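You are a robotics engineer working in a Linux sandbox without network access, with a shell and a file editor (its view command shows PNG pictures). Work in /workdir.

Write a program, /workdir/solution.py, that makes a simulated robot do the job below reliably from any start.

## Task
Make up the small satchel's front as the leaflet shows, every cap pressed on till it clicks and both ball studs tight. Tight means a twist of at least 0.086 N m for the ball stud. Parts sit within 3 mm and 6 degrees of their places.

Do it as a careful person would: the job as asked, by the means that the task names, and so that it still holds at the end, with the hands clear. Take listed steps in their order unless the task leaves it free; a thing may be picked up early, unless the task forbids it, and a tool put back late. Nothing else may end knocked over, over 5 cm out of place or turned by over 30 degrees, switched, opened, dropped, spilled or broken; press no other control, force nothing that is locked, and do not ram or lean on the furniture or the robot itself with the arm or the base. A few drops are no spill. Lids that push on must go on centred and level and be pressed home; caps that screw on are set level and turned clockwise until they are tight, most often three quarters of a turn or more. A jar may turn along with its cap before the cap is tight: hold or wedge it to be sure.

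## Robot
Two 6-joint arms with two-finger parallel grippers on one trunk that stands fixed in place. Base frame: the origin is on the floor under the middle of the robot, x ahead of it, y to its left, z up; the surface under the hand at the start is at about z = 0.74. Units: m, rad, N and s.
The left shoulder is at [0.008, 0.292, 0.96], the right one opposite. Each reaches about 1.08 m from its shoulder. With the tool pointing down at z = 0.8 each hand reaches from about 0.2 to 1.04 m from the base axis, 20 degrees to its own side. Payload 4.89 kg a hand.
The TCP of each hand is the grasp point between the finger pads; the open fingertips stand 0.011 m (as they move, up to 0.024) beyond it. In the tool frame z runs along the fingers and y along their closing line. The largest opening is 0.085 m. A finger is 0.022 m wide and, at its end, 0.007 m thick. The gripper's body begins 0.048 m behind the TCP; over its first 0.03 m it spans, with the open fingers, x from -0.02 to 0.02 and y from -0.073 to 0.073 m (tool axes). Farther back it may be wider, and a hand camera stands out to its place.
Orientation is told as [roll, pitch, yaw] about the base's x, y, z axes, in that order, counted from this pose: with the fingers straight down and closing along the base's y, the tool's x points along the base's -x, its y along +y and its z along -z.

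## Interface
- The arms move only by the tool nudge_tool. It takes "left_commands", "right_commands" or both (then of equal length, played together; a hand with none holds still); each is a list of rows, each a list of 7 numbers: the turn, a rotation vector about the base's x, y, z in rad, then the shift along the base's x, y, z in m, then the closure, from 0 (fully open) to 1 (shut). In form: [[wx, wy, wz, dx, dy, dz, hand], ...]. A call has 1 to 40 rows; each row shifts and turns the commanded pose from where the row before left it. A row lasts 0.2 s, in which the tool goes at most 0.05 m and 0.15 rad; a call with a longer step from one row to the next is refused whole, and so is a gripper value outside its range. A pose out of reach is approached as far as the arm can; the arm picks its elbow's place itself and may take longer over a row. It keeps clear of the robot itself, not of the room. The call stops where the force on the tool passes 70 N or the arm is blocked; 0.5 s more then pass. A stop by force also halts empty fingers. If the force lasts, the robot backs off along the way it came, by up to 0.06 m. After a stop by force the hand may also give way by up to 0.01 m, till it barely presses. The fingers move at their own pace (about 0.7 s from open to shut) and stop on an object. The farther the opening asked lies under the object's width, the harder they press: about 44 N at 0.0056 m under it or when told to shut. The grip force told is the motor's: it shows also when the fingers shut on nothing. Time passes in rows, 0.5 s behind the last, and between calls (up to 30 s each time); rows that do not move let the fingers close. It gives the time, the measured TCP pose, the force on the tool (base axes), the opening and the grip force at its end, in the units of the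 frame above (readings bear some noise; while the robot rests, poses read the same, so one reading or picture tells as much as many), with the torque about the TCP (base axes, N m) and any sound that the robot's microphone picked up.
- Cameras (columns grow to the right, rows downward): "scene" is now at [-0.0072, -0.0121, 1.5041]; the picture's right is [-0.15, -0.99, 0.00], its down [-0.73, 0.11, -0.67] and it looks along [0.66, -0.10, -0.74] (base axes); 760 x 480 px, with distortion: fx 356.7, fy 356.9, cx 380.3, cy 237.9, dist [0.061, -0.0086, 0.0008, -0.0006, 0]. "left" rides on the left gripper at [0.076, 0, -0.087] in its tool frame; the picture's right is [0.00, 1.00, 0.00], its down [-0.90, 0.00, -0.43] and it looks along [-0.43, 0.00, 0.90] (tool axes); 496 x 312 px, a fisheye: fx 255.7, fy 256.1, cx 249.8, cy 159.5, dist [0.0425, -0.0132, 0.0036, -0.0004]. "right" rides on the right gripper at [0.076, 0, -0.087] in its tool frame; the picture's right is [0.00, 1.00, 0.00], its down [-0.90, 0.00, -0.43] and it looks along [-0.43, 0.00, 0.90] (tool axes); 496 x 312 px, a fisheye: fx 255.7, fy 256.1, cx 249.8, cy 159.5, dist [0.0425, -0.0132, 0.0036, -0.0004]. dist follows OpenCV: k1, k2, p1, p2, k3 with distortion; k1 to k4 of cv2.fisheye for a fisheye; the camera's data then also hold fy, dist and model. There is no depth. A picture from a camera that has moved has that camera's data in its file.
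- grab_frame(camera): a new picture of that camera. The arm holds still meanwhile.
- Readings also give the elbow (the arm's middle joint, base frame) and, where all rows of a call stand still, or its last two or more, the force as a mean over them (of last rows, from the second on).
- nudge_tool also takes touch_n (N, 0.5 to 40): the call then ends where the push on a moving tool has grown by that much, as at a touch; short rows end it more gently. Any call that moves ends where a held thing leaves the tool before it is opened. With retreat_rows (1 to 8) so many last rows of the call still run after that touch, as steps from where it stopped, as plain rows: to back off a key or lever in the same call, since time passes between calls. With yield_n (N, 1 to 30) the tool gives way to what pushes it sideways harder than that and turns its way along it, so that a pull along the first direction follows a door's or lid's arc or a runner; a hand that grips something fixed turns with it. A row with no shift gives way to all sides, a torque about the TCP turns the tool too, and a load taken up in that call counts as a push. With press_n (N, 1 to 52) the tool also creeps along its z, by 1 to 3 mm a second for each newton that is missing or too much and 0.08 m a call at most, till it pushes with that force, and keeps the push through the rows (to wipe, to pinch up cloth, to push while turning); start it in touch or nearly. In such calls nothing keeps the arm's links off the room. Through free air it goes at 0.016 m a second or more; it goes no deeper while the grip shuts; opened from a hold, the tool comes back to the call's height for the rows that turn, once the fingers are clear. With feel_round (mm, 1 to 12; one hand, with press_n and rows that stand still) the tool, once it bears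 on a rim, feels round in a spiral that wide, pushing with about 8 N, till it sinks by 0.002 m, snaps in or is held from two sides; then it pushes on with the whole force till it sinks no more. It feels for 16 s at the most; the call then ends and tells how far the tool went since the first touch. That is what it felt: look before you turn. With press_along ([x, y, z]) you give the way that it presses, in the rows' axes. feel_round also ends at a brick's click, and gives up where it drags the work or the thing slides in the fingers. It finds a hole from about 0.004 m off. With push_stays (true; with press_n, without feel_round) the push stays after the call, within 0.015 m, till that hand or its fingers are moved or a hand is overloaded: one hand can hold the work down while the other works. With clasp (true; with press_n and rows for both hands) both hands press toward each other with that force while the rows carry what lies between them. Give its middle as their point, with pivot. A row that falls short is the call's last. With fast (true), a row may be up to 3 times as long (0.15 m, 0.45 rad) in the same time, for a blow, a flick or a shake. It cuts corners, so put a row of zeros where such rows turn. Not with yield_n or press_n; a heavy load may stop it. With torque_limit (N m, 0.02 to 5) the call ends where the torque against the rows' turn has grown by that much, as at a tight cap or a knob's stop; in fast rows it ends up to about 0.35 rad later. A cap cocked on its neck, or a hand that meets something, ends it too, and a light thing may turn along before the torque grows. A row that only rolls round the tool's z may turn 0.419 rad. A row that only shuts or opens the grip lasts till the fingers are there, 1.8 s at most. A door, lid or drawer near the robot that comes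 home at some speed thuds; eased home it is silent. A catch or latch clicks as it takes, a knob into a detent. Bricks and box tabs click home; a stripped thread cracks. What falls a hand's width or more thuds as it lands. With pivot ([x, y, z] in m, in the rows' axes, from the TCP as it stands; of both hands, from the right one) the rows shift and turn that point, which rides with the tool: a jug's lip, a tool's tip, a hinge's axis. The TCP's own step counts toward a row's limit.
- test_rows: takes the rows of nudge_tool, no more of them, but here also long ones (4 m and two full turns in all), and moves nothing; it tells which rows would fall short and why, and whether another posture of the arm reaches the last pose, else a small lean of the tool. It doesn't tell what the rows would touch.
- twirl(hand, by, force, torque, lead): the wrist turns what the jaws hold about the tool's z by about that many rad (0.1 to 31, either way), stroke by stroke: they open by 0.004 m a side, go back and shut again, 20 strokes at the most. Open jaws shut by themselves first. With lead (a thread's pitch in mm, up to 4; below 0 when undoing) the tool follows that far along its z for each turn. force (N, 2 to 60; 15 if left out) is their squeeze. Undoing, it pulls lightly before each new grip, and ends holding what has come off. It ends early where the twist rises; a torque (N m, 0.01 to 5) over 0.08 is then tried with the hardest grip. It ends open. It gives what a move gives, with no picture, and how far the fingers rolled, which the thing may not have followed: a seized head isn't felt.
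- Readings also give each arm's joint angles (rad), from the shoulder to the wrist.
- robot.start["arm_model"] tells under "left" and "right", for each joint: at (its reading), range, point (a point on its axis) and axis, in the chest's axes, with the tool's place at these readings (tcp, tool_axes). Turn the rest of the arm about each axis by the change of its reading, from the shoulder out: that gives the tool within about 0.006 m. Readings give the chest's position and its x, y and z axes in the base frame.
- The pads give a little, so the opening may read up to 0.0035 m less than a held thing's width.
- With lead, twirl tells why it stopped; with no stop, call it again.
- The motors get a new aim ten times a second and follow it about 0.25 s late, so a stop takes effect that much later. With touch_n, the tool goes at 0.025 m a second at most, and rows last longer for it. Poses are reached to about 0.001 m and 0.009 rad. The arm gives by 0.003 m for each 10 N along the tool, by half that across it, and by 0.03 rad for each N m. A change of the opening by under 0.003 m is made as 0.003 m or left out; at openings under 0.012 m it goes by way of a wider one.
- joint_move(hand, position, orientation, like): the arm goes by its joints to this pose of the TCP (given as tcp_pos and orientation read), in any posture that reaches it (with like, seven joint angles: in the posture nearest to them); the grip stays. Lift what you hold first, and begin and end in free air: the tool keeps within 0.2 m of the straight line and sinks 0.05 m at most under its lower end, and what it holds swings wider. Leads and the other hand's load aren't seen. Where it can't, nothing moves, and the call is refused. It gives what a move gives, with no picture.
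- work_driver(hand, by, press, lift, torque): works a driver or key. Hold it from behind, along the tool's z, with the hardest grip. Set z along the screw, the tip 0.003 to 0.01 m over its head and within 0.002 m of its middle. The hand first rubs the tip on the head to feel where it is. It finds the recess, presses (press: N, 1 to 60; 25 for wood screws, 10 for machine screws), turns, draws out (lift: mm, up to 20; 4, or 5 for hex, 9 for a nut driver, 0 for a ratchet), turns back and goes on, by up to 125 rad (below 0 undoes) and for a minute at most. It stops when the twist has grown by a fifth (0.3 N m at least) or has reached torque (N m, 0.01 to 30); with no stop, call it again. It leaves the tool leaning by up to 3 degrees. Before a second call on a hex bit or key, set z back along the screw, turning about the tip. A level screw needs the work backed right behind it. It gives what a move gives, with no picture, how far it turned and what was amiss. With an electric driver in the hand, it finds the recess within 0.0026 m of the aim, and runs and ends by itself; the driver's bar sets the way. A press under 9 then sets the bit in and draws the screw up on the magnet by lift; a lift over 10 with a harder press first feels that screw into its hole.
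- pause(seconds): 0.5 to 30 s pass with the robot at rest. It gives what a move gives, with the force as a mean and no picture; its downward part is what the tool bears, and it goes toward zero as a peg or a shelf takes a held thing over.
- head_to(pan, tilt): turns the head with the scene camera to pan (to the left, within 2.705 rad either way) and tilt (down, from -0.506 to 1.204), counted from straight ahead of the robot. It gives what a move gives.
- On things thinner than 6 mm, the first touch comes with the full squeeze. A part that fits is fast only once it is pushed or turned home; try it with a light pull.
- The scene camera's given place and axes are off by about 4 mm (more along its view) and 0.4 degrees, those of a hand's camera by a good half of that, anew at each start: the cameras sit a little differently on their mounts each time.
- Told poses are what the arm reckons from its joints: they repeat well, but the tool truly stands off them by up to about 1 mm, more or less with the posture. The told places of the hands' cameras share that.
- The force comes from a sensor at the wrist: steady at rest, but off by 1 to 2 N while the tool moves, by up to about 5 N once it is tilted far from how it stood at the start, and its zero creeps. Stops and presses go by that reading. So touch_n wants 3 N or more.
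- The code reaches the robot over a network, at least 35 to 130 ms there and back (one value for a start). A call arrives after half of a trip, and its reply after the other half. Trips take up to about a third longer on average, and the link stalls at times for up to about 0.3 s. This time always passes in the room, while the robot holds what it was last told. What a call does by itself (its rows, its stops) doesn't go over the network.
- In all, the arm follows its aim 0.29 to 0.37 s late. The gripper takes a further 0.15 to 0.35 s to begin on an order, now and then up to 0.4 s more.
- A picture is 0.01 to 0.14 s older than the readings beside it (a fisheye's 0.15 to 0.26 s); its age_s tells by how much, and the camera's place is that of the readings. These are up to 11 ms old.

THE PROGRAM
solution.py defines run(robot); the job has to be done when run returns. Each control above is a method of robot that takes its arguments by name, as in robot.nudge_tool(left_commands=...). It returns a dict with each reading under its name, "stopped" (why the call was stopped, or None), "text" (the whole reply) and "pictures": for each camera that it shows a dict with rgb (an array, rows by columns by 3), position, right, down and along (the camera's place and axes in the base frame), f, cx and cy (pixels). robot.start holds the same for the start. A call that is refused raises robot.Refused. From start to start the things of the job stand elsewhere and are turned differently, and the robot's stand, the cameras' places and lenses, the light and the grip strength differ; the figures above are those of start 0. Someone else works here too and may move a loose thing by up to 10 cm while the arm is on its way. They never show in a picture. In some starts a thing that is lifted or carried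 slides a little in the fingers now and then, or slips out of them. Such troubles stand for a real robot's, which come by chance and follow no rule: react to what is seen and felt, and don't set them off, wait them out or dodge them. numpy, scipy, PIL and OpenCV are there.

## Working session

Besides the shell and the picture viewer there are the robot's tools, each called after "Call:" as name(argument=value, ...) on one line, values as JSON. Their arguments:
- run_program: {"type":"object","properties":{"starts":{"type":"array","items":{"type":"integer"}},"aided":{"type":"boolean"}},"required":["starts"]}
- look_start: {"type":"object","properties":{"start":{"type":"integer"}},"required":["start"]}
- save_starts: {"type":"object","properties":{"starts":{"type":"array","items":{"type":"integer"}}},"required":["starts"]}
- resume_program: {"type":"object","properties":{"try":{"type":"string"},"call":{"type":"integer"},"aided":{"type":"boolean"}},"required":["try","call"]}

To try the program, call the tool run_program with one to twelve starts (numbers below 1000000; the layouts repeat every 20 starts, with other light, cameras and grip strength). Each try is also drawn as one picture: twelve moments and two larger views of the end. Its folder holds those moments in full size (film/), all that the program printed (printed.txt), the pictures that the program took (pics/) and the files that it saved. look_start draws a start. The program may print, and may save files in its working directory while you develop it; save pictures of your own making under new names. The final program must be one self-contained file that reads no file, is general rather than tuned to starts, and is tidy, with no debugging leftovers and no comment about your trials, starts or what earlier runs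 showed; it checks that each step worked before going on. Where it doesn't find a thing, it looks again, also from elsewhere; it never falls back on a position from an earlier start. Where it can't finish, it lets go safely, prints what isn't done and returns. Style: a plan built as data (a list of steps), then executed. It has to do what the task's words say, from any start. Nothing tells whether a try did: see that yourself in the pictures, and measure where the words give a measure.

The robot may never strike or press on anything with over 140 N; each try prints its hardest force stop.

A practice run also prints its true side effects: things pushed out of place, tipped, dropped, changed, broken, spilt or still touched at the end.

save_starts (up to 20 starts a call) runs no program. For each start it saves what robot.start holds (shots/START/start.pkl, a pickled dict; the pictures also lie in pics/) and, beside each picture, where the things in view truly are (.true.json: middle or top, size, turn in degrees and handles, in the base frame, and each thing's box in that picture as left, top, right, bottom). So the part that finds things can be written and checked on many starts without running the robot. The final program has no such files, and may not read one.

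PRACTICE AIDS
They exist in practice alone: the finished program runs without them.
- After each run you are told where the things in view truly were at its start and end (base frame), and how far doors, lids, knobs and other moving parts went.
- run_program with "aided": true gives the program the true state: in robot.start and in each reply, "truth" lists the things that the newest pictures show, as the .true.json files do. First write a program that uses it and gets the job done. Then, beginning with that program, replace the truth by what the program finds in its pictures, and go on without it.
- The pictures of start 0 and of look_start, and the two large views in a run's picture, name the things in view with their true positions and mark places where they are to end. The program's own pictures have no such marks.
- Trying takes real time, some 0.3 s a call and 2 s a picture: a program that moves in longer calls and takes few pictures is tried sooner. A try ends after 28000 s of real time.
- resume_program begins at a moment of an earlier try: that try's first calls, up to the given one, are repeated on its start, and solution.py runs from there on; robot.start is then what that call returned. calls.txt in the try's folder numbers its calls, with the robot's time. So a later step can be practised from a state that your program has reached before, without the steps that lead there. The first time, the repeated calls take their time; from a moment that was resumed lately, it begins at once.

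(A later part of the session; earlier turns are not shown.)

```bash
OPENING, RELEASE = 10 * MM, 6 * MM  # how much wider than a part the fingers open to take it and to let it go
YAWS = np.radians(np.arange(0, 360, 15))
LEANS = (-45, -38, -30, -15, 15, 30, 38, 45, 52, 60, 68, 75)  # degrees; below 0 the camera is underneath

# Where plates are pinched: the point on the face, the yaw of the closing line from the plate's y, and the width.
PLATE_PINCHES = {
    FLAP: [((x, 0), 0, 56.2) for x in (0, -35, 35, -70, 70)],
    POCKET: [((x, 0), 0, 54.2) for x in (0, -35, 35, -70, 70)],
    BADGE: [((0, 1), np.pi / 2, 54.2)],
    STRAP: [((0, y), np.pi / 2, 19.0) for y in (2, -24, 26, -40, 48)],
    TAB: [((0, 5.5), np.pi / 2, 20.0)],
}


@dataclass
class Grasp:
    pose: np.ndarray  # of the hand, in the part's frame
    width: float
    lean: float
    cost: float


@dataclass
class Move:
    """A hand takes a thing to a goal: its seat if the move is final, else a free spot."""

    hand: Hand
    thing: Thing
    grasp: Grasp
    goal: np.ndarray
    cost: float
    final: bool = False


@dataclass
class Drag:
    """A hand sets its shut fingertips on a thing, at this pose, and draws it along."""

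    hand: Hand
    thing: Thing
    pose: np.ndarray
    way: np.ndarray
    cost: float


def cheapest(options):
    return min((option for option in options if option and option.cost < np.inf),
               key=lambda option: option.cost, default=None)


def grasps_of(thing):
    """The ways to take a thing as it lies, the best first; lengths are given in mm."""
    shape, tilt, grasps = thing.shape, thing.resting_tilt, []
    spin = np.arctan2(-thing.pose[2, 1], -thing.pose[2, 0]) if tilt == 90 else 0
    axes = level((0, 0, 0), spin) @ leaning(-tilt)

    def add(cost, pinch, yaw, width, bite, lean=0.0, shift=0.0):
        """The fingertips reach bite past the pinch, which lies shift off the middle of the pads."""
        pose = (frame(np.array(pinch) * MM) @ axes @ level((0, 0, 0), yaw) @ leaning(lean)
                @ frame((-shift * MM, 0, finger_reach(width * MM) - bite * MM)))
        grasps.append(Grasp(pose, width * MM, lean, cost + abs(lean) / 10))

    def add_leaning(cost, pinch, yaw, width, bite, depth):
        """Grasps whose lowest corner is depth under the pinch."""
        for shift in (0, -6, 6):
            add(cost + abs(shift) / 6, pinch, yaw, width, min(depth, bite + 1), 0, shift)
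        for lean in LEANS:
            inset = min(11, (depth - bite * np.cos(np.radians(lean))) / np.sin(np.radians(abs(lean))))
            add(cost, pinch, yaw, width, bite, lean, np.sign(lean) * (11 - inset))

    if isinstance(shape, Plate):
        for (x, y), yaw, width in PLATE_PINCHES[shape]:
            for turn in (yaw, yaw + np.pi):
                if tilt == 0:
                    for cost, bite in enumerate((4.6, 3.4)):
                        add(cost + np.hypot(x, y) / 30, (x, y, 0), turn, width, bite)
                else:
                    add_leaning(np.hypot(x, y) / 30, (x, y, -2), turn, width, 1, 1.4)
    elif tilt == 0:
        top, bites = {STUD: (18.2, (15.7, 7)), CONCHO: (4, (5, 3.4))}.get(shape, (4, (2.8, 2)))
        for yaw in YAWS:
            for lean in (0, -12, 12, -20, 20, -28, 28, -36, 36):
                for cost, bite in enumerate(bites):
                    add(2 * cost, (0, 0, top), yaw, 2 * shape.radius / MM, bite, lean, 5 * np.sign(lean))
    elif tilt == 180:
        for yaw in YAWS:
            add_leaning(0, (0, 0, 2.1), yaw, 2 * shape.radius / MM, 2.4, shape.height / MM - 2.8)
    else:
        pinch, bite = (18.2, 5) if shape is STUD else (2.1, 3)
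        for turn in (0, np.pi):
            add_leaning(0, (0, 0, pinch), turn, 2 * shape.radius / MM, bite, shape.radius / MM - 1.1)
            add_leaning(1, (0, 0, shape.height / 2 / MM), turn + np.pi / 2, shape.height / MM, 3.5, shape.radius / MM - 1.1)
    return sorted(grasps, key=lambda grasp: grasp.cost)


def releases(thing, grasp, spot, seat_yaw):
    """(cost, pose) goals at which to let a thing go over a spot: nearer to the right way up, or else as it lay."""
    shape, held, goals = thing.shape, inverse(grasp.pose), []
    righted = max(0.05, min(shape.tipping, np.radians(thing.resting_tilt) - 1))
    for lean in {round(-np.degrees(np.arctan2(held[0, 2], held[2, 2])), 1), grasp.lean, *LEANS}:
        part = Thing(shape, leaning(lean) @ held)
        tilt = tilt_of(part.pose)
        as_it_lay = lean == grasp.lean and norm(thing.middle - spot) > 0.08
        if abs(lean) < 80 and (tilt < righted and part.points[:, 2].max() < 0.04 or as_it_lay):
            lowest = min(part.floor, carry(leaning(lean), hand_points(round(grasp.width, 3)))[:, 2].min())
            pose = shifted(part.pose, -np.r_[part.middle[:2], lowest])
            for yaw in YAWS:
                goal = level(spot, yaw) @ pose
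                askew = abs(wrap(yaw_of(goal) - seat_yaw)) * isinstance(shape, Plate)
                goals.append((10 + 10 * tilt + 250 * (part.floor - lowest) + 2 * askew, goal))
    return sorted(goals, key=lambda goal: goal[0])


def best_move(space, hands, thing, grasps, goals_for):
    """The cheapest way for one hand to take the thing to one of the (cost, pose) goals for its grasp, or None."""
    move, bound = None, np.inf
    for grasp in grasps:
        for extra, hand in enumerate(hands):
            start = grasp.cost + 0.5 * extra
            if start < bound:
                start += space.rate(hand, thing.pose @ grasp.pose, grasp.width + OPENING)
            for cost, goal in goals_for(grasp) if start < bound else ():
                if start + cost < bound:
                    cost += start + space.rate(hand, lifted(goal, 2 * MM) @ grasp.pose, grasp.width + RELEASE)
                    if cost < bound:
                        move, bound = Move(hand, thing, grasp, goal, cost), cost
    return move


def next_move(room, hands, thing, seat):
    """The move that takes the thing to its seat, or else to a free spot where it comes to lie better."""
    space, shape, grasps, seat = Space(room, thing), thing.shape, grasps_of(thing), room.satchel @ seat
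    if thing.resting_tilt == 0:
        seats = [(0, seat @ level((0, 0, 0), yaw)) for yaw in (YAWS if isinstance(shape, Turned) else [0])]
        fitting = [grasp for grasp in grasps if shape is not STUD or grasp.lean == 0]
        move = best_move(space, hands, thing, fitting, lambda grasp: seats)
        if move:
            move.final = True
            return move
    spot = room.free_spot(thing)
    return best_move(space, hands, thing, grasps, lambda grasp: releases(thing, grasp, spot, yaw_of(seat)))


def best_drag(space, hands, thing, top, ways, heading):
    """The cheapest way to draw a thing by its top along one of the ways, or None."""
    drags = []
    for yaw in heading + YAWS[::3]:
        for lean, shift in ((0, 0), (0, 5), (0, -5), (8, -8), (-8, 8), (0, 10), (0, -10)):
            pose = level(top, yaw) @ leaning(lean) @ frame((-shift * MM, 0, finger_reach(0)))
            for hand in hands:
                cost = space.rate(hand, lifted(pose, 1.5 * MM), 0) + abs(shift) / 3 + 0.5 * (hand is not hands[0])
                drags += [Drag(hand, thing, pose, way, cost) for way in ways if cost < np.inf]
    for drag in sorted(drags, key=lambda drag: drag.cost):
        steps = np.linspace(UP * 1.5 * MM, drag.way + UP * 1.5 * MM, 2 + int(norm(drag.way) / 0.01))
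        if all(space.cost(drag.hand, shifted(drag.pose, step), 0) < np.inf for step in steps):
            return drag
    return None


def drag_free(room, hands, thing):
    """The shortest drag that brings a part to where the fingers have room around it, or None."""
    space, heading, floor = Space(room, thing), yaw_of(room.satchel), thing.floor
    body = carry(thing.pose, thing.shape.spots(thing.pose)[0][1])
    body[:, 2] = np.maximum(body[:, 2] - 2.5 * MM, floor + 1.5 * MM)
    body = body[space.heights.at(body) < body[:, 2]]
    top = thing.middle + UP * (thing.shape.radius if thing.resting_tilt == 90 else thing.shape.height / 2)
    slant = np.radians(thing.resting_tilt) - tilt_of(thing.pose)
    flat = Thing(thing.shape, thing.turned(slant * unit(np.cross(UP, thing.pose[:3, 2]))))
    grasps = [grasp for grasp in grasps_of(flat) if grasp.lean == 0]
    for length in (0.02, 0.04, 0.06, 0.09, 0.12, 0.16):
        ways = []
        for way in (length * level((0, 0, 0), heading + yaw)[:3, 0] for yaw in YAWS):
            path = body + np.linspace(0, way, 2 + int(length / 0.004))[:, None]
            under = space.heights.at(flat.points + way).max()
            end = shifted(flat.pose, way + UP * (under - flat.floor))
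            if (np.all(space.heights.at(path) < path[..., 2]) and abs(under - floor) < 0.01 and end[0, 3] > 0.38
                    and any(space.rate(hand, end @ grasp.pose, grasp.width + 2 * OPENING) < 1.5
                            for grasp in grasps for hand in hands)):
                ways.append(way)
        drag = ways and best_drag(space, hands, thing, top, ways, heading)
        if drag:
            return drag
    return None


def drag_satchel(room, hands, thing):
    """The drag that takes the satchel a little away from a part that lies under its handle or against its side."""
    place = carry(inverse(room.satchel), thing.middle)[:2] / SATCHEL.box[1, :2]
    axis = np.argmax(abs(place))
    way = room.satchel_home - room.satchel[:3, 3] - 0.038 * np.sign(place[axis]) * room.satchel[:3, axis]
    if not 1 < abs(place[axis]) < 1.6 or norm(way) < 0.01:
        return None
    satchel = Thing(SATCHEL, room.satchel)
    return best_drag(Space(room), hands, satchel, room.satchel[:3, 3], [way * (1, 1, 0)], yaw_of(room.satchel))


def viewpoints(space, hand, point, height, count):
    """Poses from which the hand's camera sees a point from different sides, and their cost."""
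    options = []
    for yaw in np.arange(-8, 9) * 0.3:
        for ahead, higher in ((0.01, 0), (0.05, 0), (0.09, 0), (0.01, 0.03), (-0.04, 0.03), (0.01, 0.06)):
            pose = level(point, yaw) @ frame((-ahead, 0, height + higher))
            options.append((space.rate(hand, pose, FULL_GAP, 0.02) + 20 * (abs(ahead - 0.01) + higher)
                            + 3 * space.hides(point, (pose @ CAMERA_MOUNT)[:3, 3]), pose))
    chosen, total = [], 0.0
    for cost, pose in sorted(options, key=lambda option: option[0]):
        if len(chosen) < count and cost < np.inf and all(abs(yaw_of(pose) - yaw_of(other)) > 0.85 for other in chosen):
            chosen.append(pose)
            total += cost
    return sorted(chosen, key=yaw_of), total + 10 * (count - len(chosen))


def way_to(space, hand, goal, load):
    """Poses that lead up and across, in clear air, to a place over the goal."""
    gap = max(hand.gap, FULL_GAP * (1 - hand.closure))
    for by_middle in (False, True):
        for height in (0.80, 0.82, 0.84, 0.86, 0.88, 0.91, 0.95, 1.0):
            first, last = (lifted(pose, max(0, height - pose[2, 3])) for pose in (hand.pose, goal))
            middle = np.array([0.52, 0.12 * hand.outward, max(height, 0.90)])
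            corners = [first, *(level(middle, yaw_of(pose)) for pose in (first, last) if by_middle), last]
            path = [pose for start, end in zip(corners, corners[1:]) for pose in glide(start, end, 0.015, 0.15)]
            if all(space.cost(hand, pose, gap, 0.015, load) < np.inf for pose in path):
                return corners
    raise Trouble(f'the {hand.side} hand has no clear way')
''')

between('p8','TIGHTENING_TORQUE = ',None,'''TIGHTENING_TORQUE, TIGHT_ENOUGH = 0.16, 0.10
TRIES = 16


def is_tight(stopped):
    """Whether a twirl ended at the torque asked for, or with the fingers slipping at one that is enough."""
    slipping = re.search(r'at about ([0-9.]+) N m', stopped or '')
    return float(slipping[1]) >= TIGHT_ENOUGH if slipping else 'twist' in (stopped or '')


class Job:
    def __init__(self, robot):
        self.robot, self.room = robot, Room()
        self.hands = [Hand(robot, 'left'), Hand(robot, 'right')]  # the one at work comes first
        self.load = None  # the part in the hand at work, with its pose in the hand's frame
        self.plan_in_hand = None  # the move for which that part was taken
        self.lost_at = None  # where the hand was when something went wrong

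    @property
    def hand(self):
        return self.hands[0]

    # ------------------------------------------------------------ getting about

    def parking(self, hand):
        return level((0.42, 0.42, 1.0) if hand.side == 'left' else (0.36, min(self.room.wall + 0.22, -0.35), 1.0))

    def travel(self, goal):
        hand = self.hand
        load = self.load.points[::3] if self.load else np.zeros((0, 3))
        try:
            corners = way_to(Space(self.room), hand, goal, load)
            hand.move(*corners)
            if corners[-1][2, 3] > goal[2, 3] + MM:
                hand.move(goal)
        except Trouble as trouble:
            if not isinstance(trouble, Slip):
                self.room.failures.append((hand.side, goal))
            raise

    def use(self, hand):
        if hand is not self.hand:
            self.travel(self.parking(self.hand))
            self.hands.reverse()

    def go_over(self, poses, gap, without):
        """Brings the handier hand just over the easiest of these poses, at this opening; gives that pose."""
        space = Space(self.room, without)
        hand, pose = min(((hand, pose) for hand in self.hands for pose in poses), key=lambda option:
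                         space.rate(option[0], lifted(option[1], 2 * MM), gap) + 3 * (option[0] is not self.hand))
        self.use(hand)
        hand.ask_gap(gap)
        self.travel(lifted(pose, 0.012))
        hand.settle(lifted(pose, 0.012))
        return pose

    # ------------------------------------------------------------ looking

    def look(self):
        picture = self.hand.look()
        picture.screens += [(self.room.satchel, box) for box in SATCHEL_BOXES]
        return picture

    def views_of(self, point, height, count, hands):
        """Poses for looking at a point, for the one of the hands that sees it best; that hand takes over."""
        space = Space(self.room)
        options = [(*viewpoints(space, hand, point, height, count), hand) for hand in hands]
        poses, _, hand = min(options, key=lambda option: option[1] + 0.5 * (option[2] is not self.hand)
                             + 2 * norm(point - option[2].base))
        if poses:
            self.use(hand)
        return poses[::-1] if yaw_of(self.hand.pose) > 0 else poses

    def pictures_of(self, point, height, count):
        pictures = []
        for pose in self.views_of(point, height, count, [self.hand] if self.load else self.hands):
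            if not self.load:
                self.hand.ask_gap(FULL_GAP)
            self.travel(pose)
            pictures.append(self.look())
        return pictures

    def overview(self):
        """A view from the head that shows the satchel, and the satchel's rough pose."""
        for pan in (None, 0.0, 0.4, -0.4):
            if pan is not None:
                self.robot.head_to(pan=pan, tilt=0.85)
            data = self.robot.grab_frame(camera='scene')['pictures']['scene']
            view = TopView([Picture(data, white_balance([data['rgb']]))], (0.7, 0), (0.42, 0.72), 3 * MM)
            satchel = find_satchel(view)
            if satchel is not None:
                return view, satchel
        raise GiveUp('the satchel is not to be seen')

    def calibrate(self, hand):
        snapshots = []
        for pose in self.views_of(self.room.satchel[:3, 3], 0.10, 3, [hand]):
            self.travel(pose)
            snapshots.append(hand.snapshot())
        satchel = None
        if snapshots:
            hand.gains = white_balance([data['rgb'] for data in snapshots])
            pictures = [hand.develop(data) for data in snapshots]
            satchel = find_satchel(TopView(pictures, self.room.satchel[:3, 3], 0.22))
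        if satchel is None:
            raise Trouble(f'the {hand.side} camera does not show the satchel')
        self.room.satchel = hand.calibrate(pictures, satchel)

    def survey(self):
        """Finds the satchel, the fixtures around it and the parts on the boards; sets up both hands' cameras."""
        room = self.room
        room.wall = find_wall(Picture(self.robot.start['pictures']['scene']))
        for hand in self.hands:
            hand.move(lifted(hand.pose, max(0, 0.95 - hand.pose[2, 3])), self.parking(hand))
        overview, satchel = self.overview()
        room.leaflet, room.boards, room.loose = find_leaflet(overview.pictures[0], satchel[:3, 3]), [], []
        room.overview, room.satchel = overview, satchel
        for hand in list(self.hands):
            self.calibrate(hand)
            board = find_board(overview, room.satchel, hand.outward)
            centre = room.satchel[:3, 3] + (0, 0.29 * hand.outward, BOARD - FACE) if board is None else board.mean(0)
            view = TopView(self.pictures_of(centre, 0.17, 3), centre, 0.23)
            if view.pictures:
                room.boards += [board for board in [find_board(view, room.satchel, hand.outward)] if board is not None]
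                room.leaflet = fit(LEAFLET, room.leaflet, view.pictures, [8, 8, 0, 0, 0, 15], FAR).pose
                room.note(room.laid_out(view))
        room.note_stands()
        room.satchel_home = room.satchel[:3, 3]

    def check_satchel(self, pictures):
        """Renews the satchel's pose from pictures; tells whether it is where it was."""
        result = fit(SATCHEL, self.room.satchel, pictures, [2, 2, 0.3, 0, 0, 10])
        if result.share > 0.3:
            self.room.satchel = lifted(result.pose, FACE - result.pose[2, 3])
        return result.share > 0.3

    def refind_satchel(self):
        self.travel(self.parking(self.hand))
        rough = self.room.satchel = self.overview()[1]
        pictures = self.pictures_of(rough[:3, 3], 0.13, 2)
        if pictures:
            self.room.satchel = fit(SATCHEL, rough, pictures, [8, 8, 0, 0, 0, 40], (14, 11, *FAR)).pose

    def inspect(self, thing):
        """Looks closely where a part is taken to lie, and notes what is seen there in its stead."""
        reach, room = thing.shape.reach, self.room
        pictures = self.pictures_of(thing.middle, 0.07 + reach / 2, 3)
        if pictures:
            room.forget(thing)
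            found = room.strays(TopView(pictures, thing.middle, 0.05 + reach), SURE)
            for seen in found:
                seen.inspected = True
            room.note(found)

    def search(self, shape, start):
        """Looks over the table, ever farther from a place, till one more part of this shape is found."""
        room, count = self.room, len(self.room.loose_of(shape))
        places = lattice((0.42, room.wall + 0.14, BOARD), (0.86, 0.45, BOARD), 0.22)
        for place in [np.r_[start[:2], BOARD], *sorted(places, key=lambda place: norm(place - start))]:
            pictures = self.pictures_of(place, 0.17, 3)
            for thing in room.strays(TopView(pictures, place, 0.23), FAINT)[:3] if pictures else ():
                self.inspect(thing)
                if len(room.loose_of(shape)) > count:
                    return

    def locate(self, shape):
        """Makes sure that a part of this shape is at hand; one that was just lost is sought first."""
        room = self.room
        for thing in room.loose_of(shape):
            if shape is STUD and not thing.inspected:
                self.inspect(thing)
        if shape in room.missing and self.lost_at is not None:
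            self.search(shape, self.lost_at)
        self.lost_at = None
        if not room.loose_of(shape):
            self.search(shape, room.satchel[:3, 3])
        if not room.loose_of(shape):
            raise GiveUp(f'no {shape.name} is to be found')

    # ------------------------------------------------------------ handling a part

    def pick(self, move):
        hand, thing, grasp, shape = move.hand, move.thing, move.grasp, move.thing.shape
        self.use(hand)
        hand.ask_gap(grasp.width + OPENING)
        self.travel(lifted(thing.pose @ grasp.pose, 0.025))
        self.room.forget(thing)
        seen = judged(shape, thing.pose, [self.look()], [3, 3, 0.5, 0, 0, 0 if is_round(shape, thing.pose) else 40], FAR)
        if seen.score < FAIR:
            self.room.failures.append((hand.side, hand.pose))
            raise Trouble(f'the {shape.name} is not where it was')
        goal = seen.pose @ grasp.pose
        hand.move(lifted(goal, 0.012))
        hand.settle(lifted(goal, 0.012), 0.8 * MM)
        reached = hand.feel(goal) < 1.8 * MM or hand.feel(goal, 6) < 1.8 * MM
        if reached:
            hand.set_gap(max(0, grasp.width - (6 if isinstance(shape, Turned) else 4.5) * MM))
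        if not (reached and hand.holds and -3.5 * MM < hand.gap - grasp.width < 1.5 * MM):
            self.room.failures.append((hand.side, goal))
            raise Trouble(f'the fingers did not get round the {shape.name}')
        self.load, self.plan_in_hand = Thing(shape, inverse(hand.pose) @ seen.pose), move
        hand.move(lifted(hand.pose, 0.014), step=0.007)

    def check_load(self):
        """Looks how the part sits in the fingers; gives the picture, with the part as a screen."""
        hand, load = self.hand, self.load
        picture = self.look()
        spread = np.array([2, 2, 0.4, 10, 10, 20] if isinstance(load.shape, Plate) else [2, 2, 0.3, 0, 0, 0])
        seen = judged(load.shape, hand.pose @ load.pose, [picture], spread)
        slid = judged(load.shape, hand.pose @ load.pose, [picture], 3 * spread, (14, 11, *FAR))
        seen = slid if slid.score > seen.score + 0.08 else seen
        if not hand.holds or seen.score < FAINT:
            raise Trouble(f'the {load.shape.name} is not in the fingers as it was')
        load.pose = inverse(hand.pose) @ seen.pose
        picture.screens.append((seen.pose, load.shape.box + [[-MM], [MM]]))
        return picture

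    def let_go(self):
        self.hand.set_gap(self.hand.gap + RELEASE)
        self.hand.move(lifted(self.hand.pose, 0.03), step=0.015)

    def set_down(self, goal):
        """Lets the part in the hand go on the table, and looks how it comes to lie."""
        hand, part, pose = self.hand, Thing(self.load.shape, goal), goal @ inverse(self.load.pose)
        self.travel(lifted(pose, 0.015))
        hand.feel(lifted(pose, -4 * MM), step=4 * MM)
        self.load, self.lost_at = None, part.middle
        hand.set_gap(FULL_GAP)
        hand.move(hand.pose @ frame(0.04 * UP))
        self.room.loose.append(part)
        self.inspect(Thing(part.shape, shifted(goal, UP * (TABLE - part.middle[2]))) if part.floor > 9 else part)

    def drag(self, drag):
        hand, thing = drag.hand, drag.thing
        self.use(hand)
        hand.ask_gap(0)
        self.travel(lifted(drag.pose, 0.012))
        self.room.failures.append((hand.side, drag.pose))
        hand.feel(lifted(drag.pose, -0.008))
        hand.play(hand.still(6) + hand.rows([shifted(hand.pose, drag.way)], 5 * MM), press_n=15)
        hand.move(lifted(hand.pose, 0.03))
        if thing.shape is SATCHEL:
            self.refind_satchel()
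        else:
            thing.pose, self.lost_at = shifted(thing.pose, drag.way), thing.middle
            self.inspect(thing)

    def free_hand(self):
        """Puts down or lets go of whatever a mishap has left in the fingers."""
        hand, move = self.hand, self.plan_in_hand
        if self.load and hand.holds:
            space, spot = Space(self.room), self.room.free_spot(None)
            goals = releases(Thing(move.thing.shape, lifted(move.thing.pose, 1)), move.grasp, spot, yaw_of(self.room.satchel))
            self.set_down(min(goals, key=lambda goal: goal[0] + space.rate(
                hand, lifted(goal[1], 2 * MM) @ move.grasp.pose, move.grasp.width))[1])
        elif self.lost_at is not None:
            self.load = None
            self.let_go()

    # ------------------------------------------------------------ fitting a part

    def put_on(self, step, seat):
        """Lowers the part in the hand over its posts, to its seat in the satchel's frame."""
        hand, room, misses = self.hand, self.room, 0
        hover, slack = {LAY: (0.020, 3.5 * MM), PRESS: (0.011, 4 * MM), SCREW: (0.013, 7 * MM)}[step.action]
        for _ in range(6):
            start = lifted(room.satchel @ seat, hover) @ inverse(self.load.pose)
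            if norm(difference(start, hand.pose)[:2]) > 0.01:
                self.travel(start)
            else:
                hand.move(start, step=0.01)
            if not self.check_satchel([self.check_load()]):
                self.refind_satchel()
                continue
            goal = room.satchel @ seat @ inverse(self.load.pose)
            error = difference(lifted(goal, hover), hand.pose)
            if norm(error[:2]) > 2.5 * MM or norm(error[3:]) > 0.04:
                continue
            hand.settle(lifted(goal, hover), turn=0.005 if isinstance(step.shape, Plate) else 0.012)
            if any(hand.feel(lifted(goal, -MM), force) < slack + MM for force in (4, 7)):
                self.load = None
                return
            misses += 1
            if misses == 3:
                break
        raise Trouble(f'the {step.shape.name} does not go over its posts')

    def push(self, force):
        self.hand.feel(lifted(self.hand.pose, -0.014), force, 1.2 * MM)

    def fit_part(self, step, move):
        """Takes a part to its seat, and there begins to fasten it while it is still held."""
        hand = move.hand
        self.pick(move)
        hand.heard_snap = False
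        self.put_on(step, inverse(self.room.satchel) @ move.goal)
        if step.action == PRESS and abs(move.grasp.lean) < 15:
            self.push(15)
        if step.action == SCREW:
            hand.play([[0, 0, -0.2, 0, 0, 0, hand.closure]] * 8, press_n=5)
        self.let_go()
        self.room.loose.append(Thing(step.shape, self.room.satchel @ step.seat))

    def press_home(self, part):
        """Presses a cap that sits on its post with the shut fingertips, unless it has clicked already."""
        if any(hand.heard_snap for hand in self.hands):
            return
        top = carry(part.pose, UP * (part.shape.height + finger_reach(0)))
        pose = self.go_over([level(top, yaw) for yaw in YAWS], 0, part)
        self.hand.feel(pose)
        self.push(22)
        self.hand.ask_gap(0.03)
        self.hand.move(lifted(pose, 0.025), step=0.015)
        if not self.hand.heard_snap:
            raise Trouble(f'the {part.shape.name} did not click')

    def screw_tight(self, step, part):
        """Turns a stud that sits on its post till it has twice met the tightening torque."""
        gap, met = 2 * STUD.radius + 8 * MM, 0
        home = level((self.room.satchel @ step.seat)[:3, 3] + UP * (finger_reach(gap) + 1.5 * MM), 0.5)
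        pose = lifted(self.go_over([home], gap, part), 5 * MM)
        hand = self.hand
        for _ in range(10):
            hand.move(pose)
            hand.settle(pose)
            met += is_tight(hand.note(self.robot.twirl(hand=hand.side, by=12, force=20, torque=TIGHTENING_TORQUE, lead=0.8)))
            hand.ask_gap(gap)
            if met == 2:
                break
            pose = lifted(home, max(0, hand.pose[2, 3] - home[2, 3]))
        hand.move(lifted(hand.pose, 0.03), step=0.015)
        if met < 2:
            raise Trouble('the ball stud does not get tight')

    def lies_on_seat(self, step, thing, rise):
        error = difference(thing.pose, self.room.satchel @ step.seat)
        turn = norm(error[3:]) if isinstance(step.shape, Plate) else tilt_of(thing.pose)
        return norm(error[:2]) < 3 * MM and -3 * MM < error[2] < rise and turn < 0.1

    def confirm(self, step):
        """Looks whether the part lies on its seat."""
        picture = self.look()
        self.check_satchel([picture])
        spread = [2, 2, 1, 15, 15, 40] if isinstance(step.shape, Plate) else [2, 2, 1, 0, 0, 0]
        seen = judged(step.shape, self.room.satchel @ step.seat, [picture], spread)
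        if seen.score < FAIR or not self.lies_on_seat(step, seen, 2.5 * MM):
            raise Trouble(f'the {step.shape.name} is not seen on its seat')

    # ------------------------------------------------------------ doing a step

    def choose(self, step):
        """What to do next to bring a part to the step's seat; a part that has been astray goes first."""
        room, hands, things = self.room, self.hands, self.room.loose_of(step.shape)
        for group in ([thing for thing in things if thing.inspected], [thing for thing in things if not thing.inspected]):
            choice = (cheapest(next_move(room, hands, thing, step.seat) for thing in group)
                      or cheapest(drag_free(room, hands, thing) for thing in group)
                      or cheapest(drag_satchel(room, hands, thing) for thing in group))
            if choice:
                return choice
        raise GiveUp(f'no {step.shape.name} lies where a hand can take it')

    def seated(self, step):
        """The loose part that already sits on the step's posts, or None."""
        rise = (7 if step.action == SCREW else 2.5) * MM
        return next((thing for thing in self.room.loose_of(step.shape) if self.lies_on_seat(step, thing, rise)), None)

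    def attempt(self, step):
        """Brings a part one move nearer to its place; tells whether that finished the step."""
        self.free_hand()
        self.locate(step.shape)
        if not self.seated(step):
            choice = self.choose(step)
            if isinstance(choice, Drag):
                self.drag(choice)
                return False
            if not choice.final:
                self.pick(choice)
                self.set_down(choice.goal)
                return False
            self.fit_part(step, choice)
        part = self.seated(step)
        try:
            if step.action == PRESS:
                self.press_home(part)
            if step.action == SCREW:
                self.screw_tight(step, part)
            if not part.inspected:
                self.confirm(step)
        finally:
            self.room.forget(part)
        self.room.fitted.append((step.shape, step.seat))
        return True

    def persist(self, what, attempt):
        """Repeats an attempt till it tells that it is done."""
        for _ in range(TRIES):
            try:
                if attempt() is not False:
                    return
            except (Trouble, self.robot.Refused) as trouble:
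                print(f'{trouble}; trying again')
                self.lost_at = self.hand.pose[:3, 3]
        raise GiveUp(f'could not {what}')

    def do(self, step):
        for hand in self.hands:
            hand.heard_snap = False
        self.persist(step, lambda: self.attempt(step))

    def clear_hands(self):
        if self.room.satchel is not None:
            for action in (self.free_hand, lambda: self.travel(self.parking(self.hand))):
                with suppress(Trouble, GiveUp, self.robot.Refused):
                    action()


def run(robot):
    job, steps = Job(robot), list(PLAN)
    try:
        job.persist('survey the table', job.survey)
        while steps:
            job.do(steps[0])
            steps.pop(0)
    except GiveUp as reason:
        print(f'Stopped: {reason}. Not done: ' + '; '.join(map(str, steps)))
    job.clear_hands()
''')
sub('p5','''        change, shares = align(sights, spread, FAR)''','''        change = align(sights, spread, FAR)[0]''')
sub('p5','''        return Fit(lifted(satchel, self.rise), min(shares))''','''        return lifted(satchel, self.rise)''')
sub('p5','''"""Finds how the camera sits on the hand from views of the satchel and of the open fingers."""''','''"""Finds how the camera sits on the hand from views of the satchel and the open fingers; gives the satchel's pose."""''')
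sub('p8','''        self.inspect(Thing(part.shape, shifted(goal, UP * (TABLE - part.middle[2]))) if part.floor > 9 else part)
''','''        self.inspect(part)
''')
EOF
```

```text
(no output)
```

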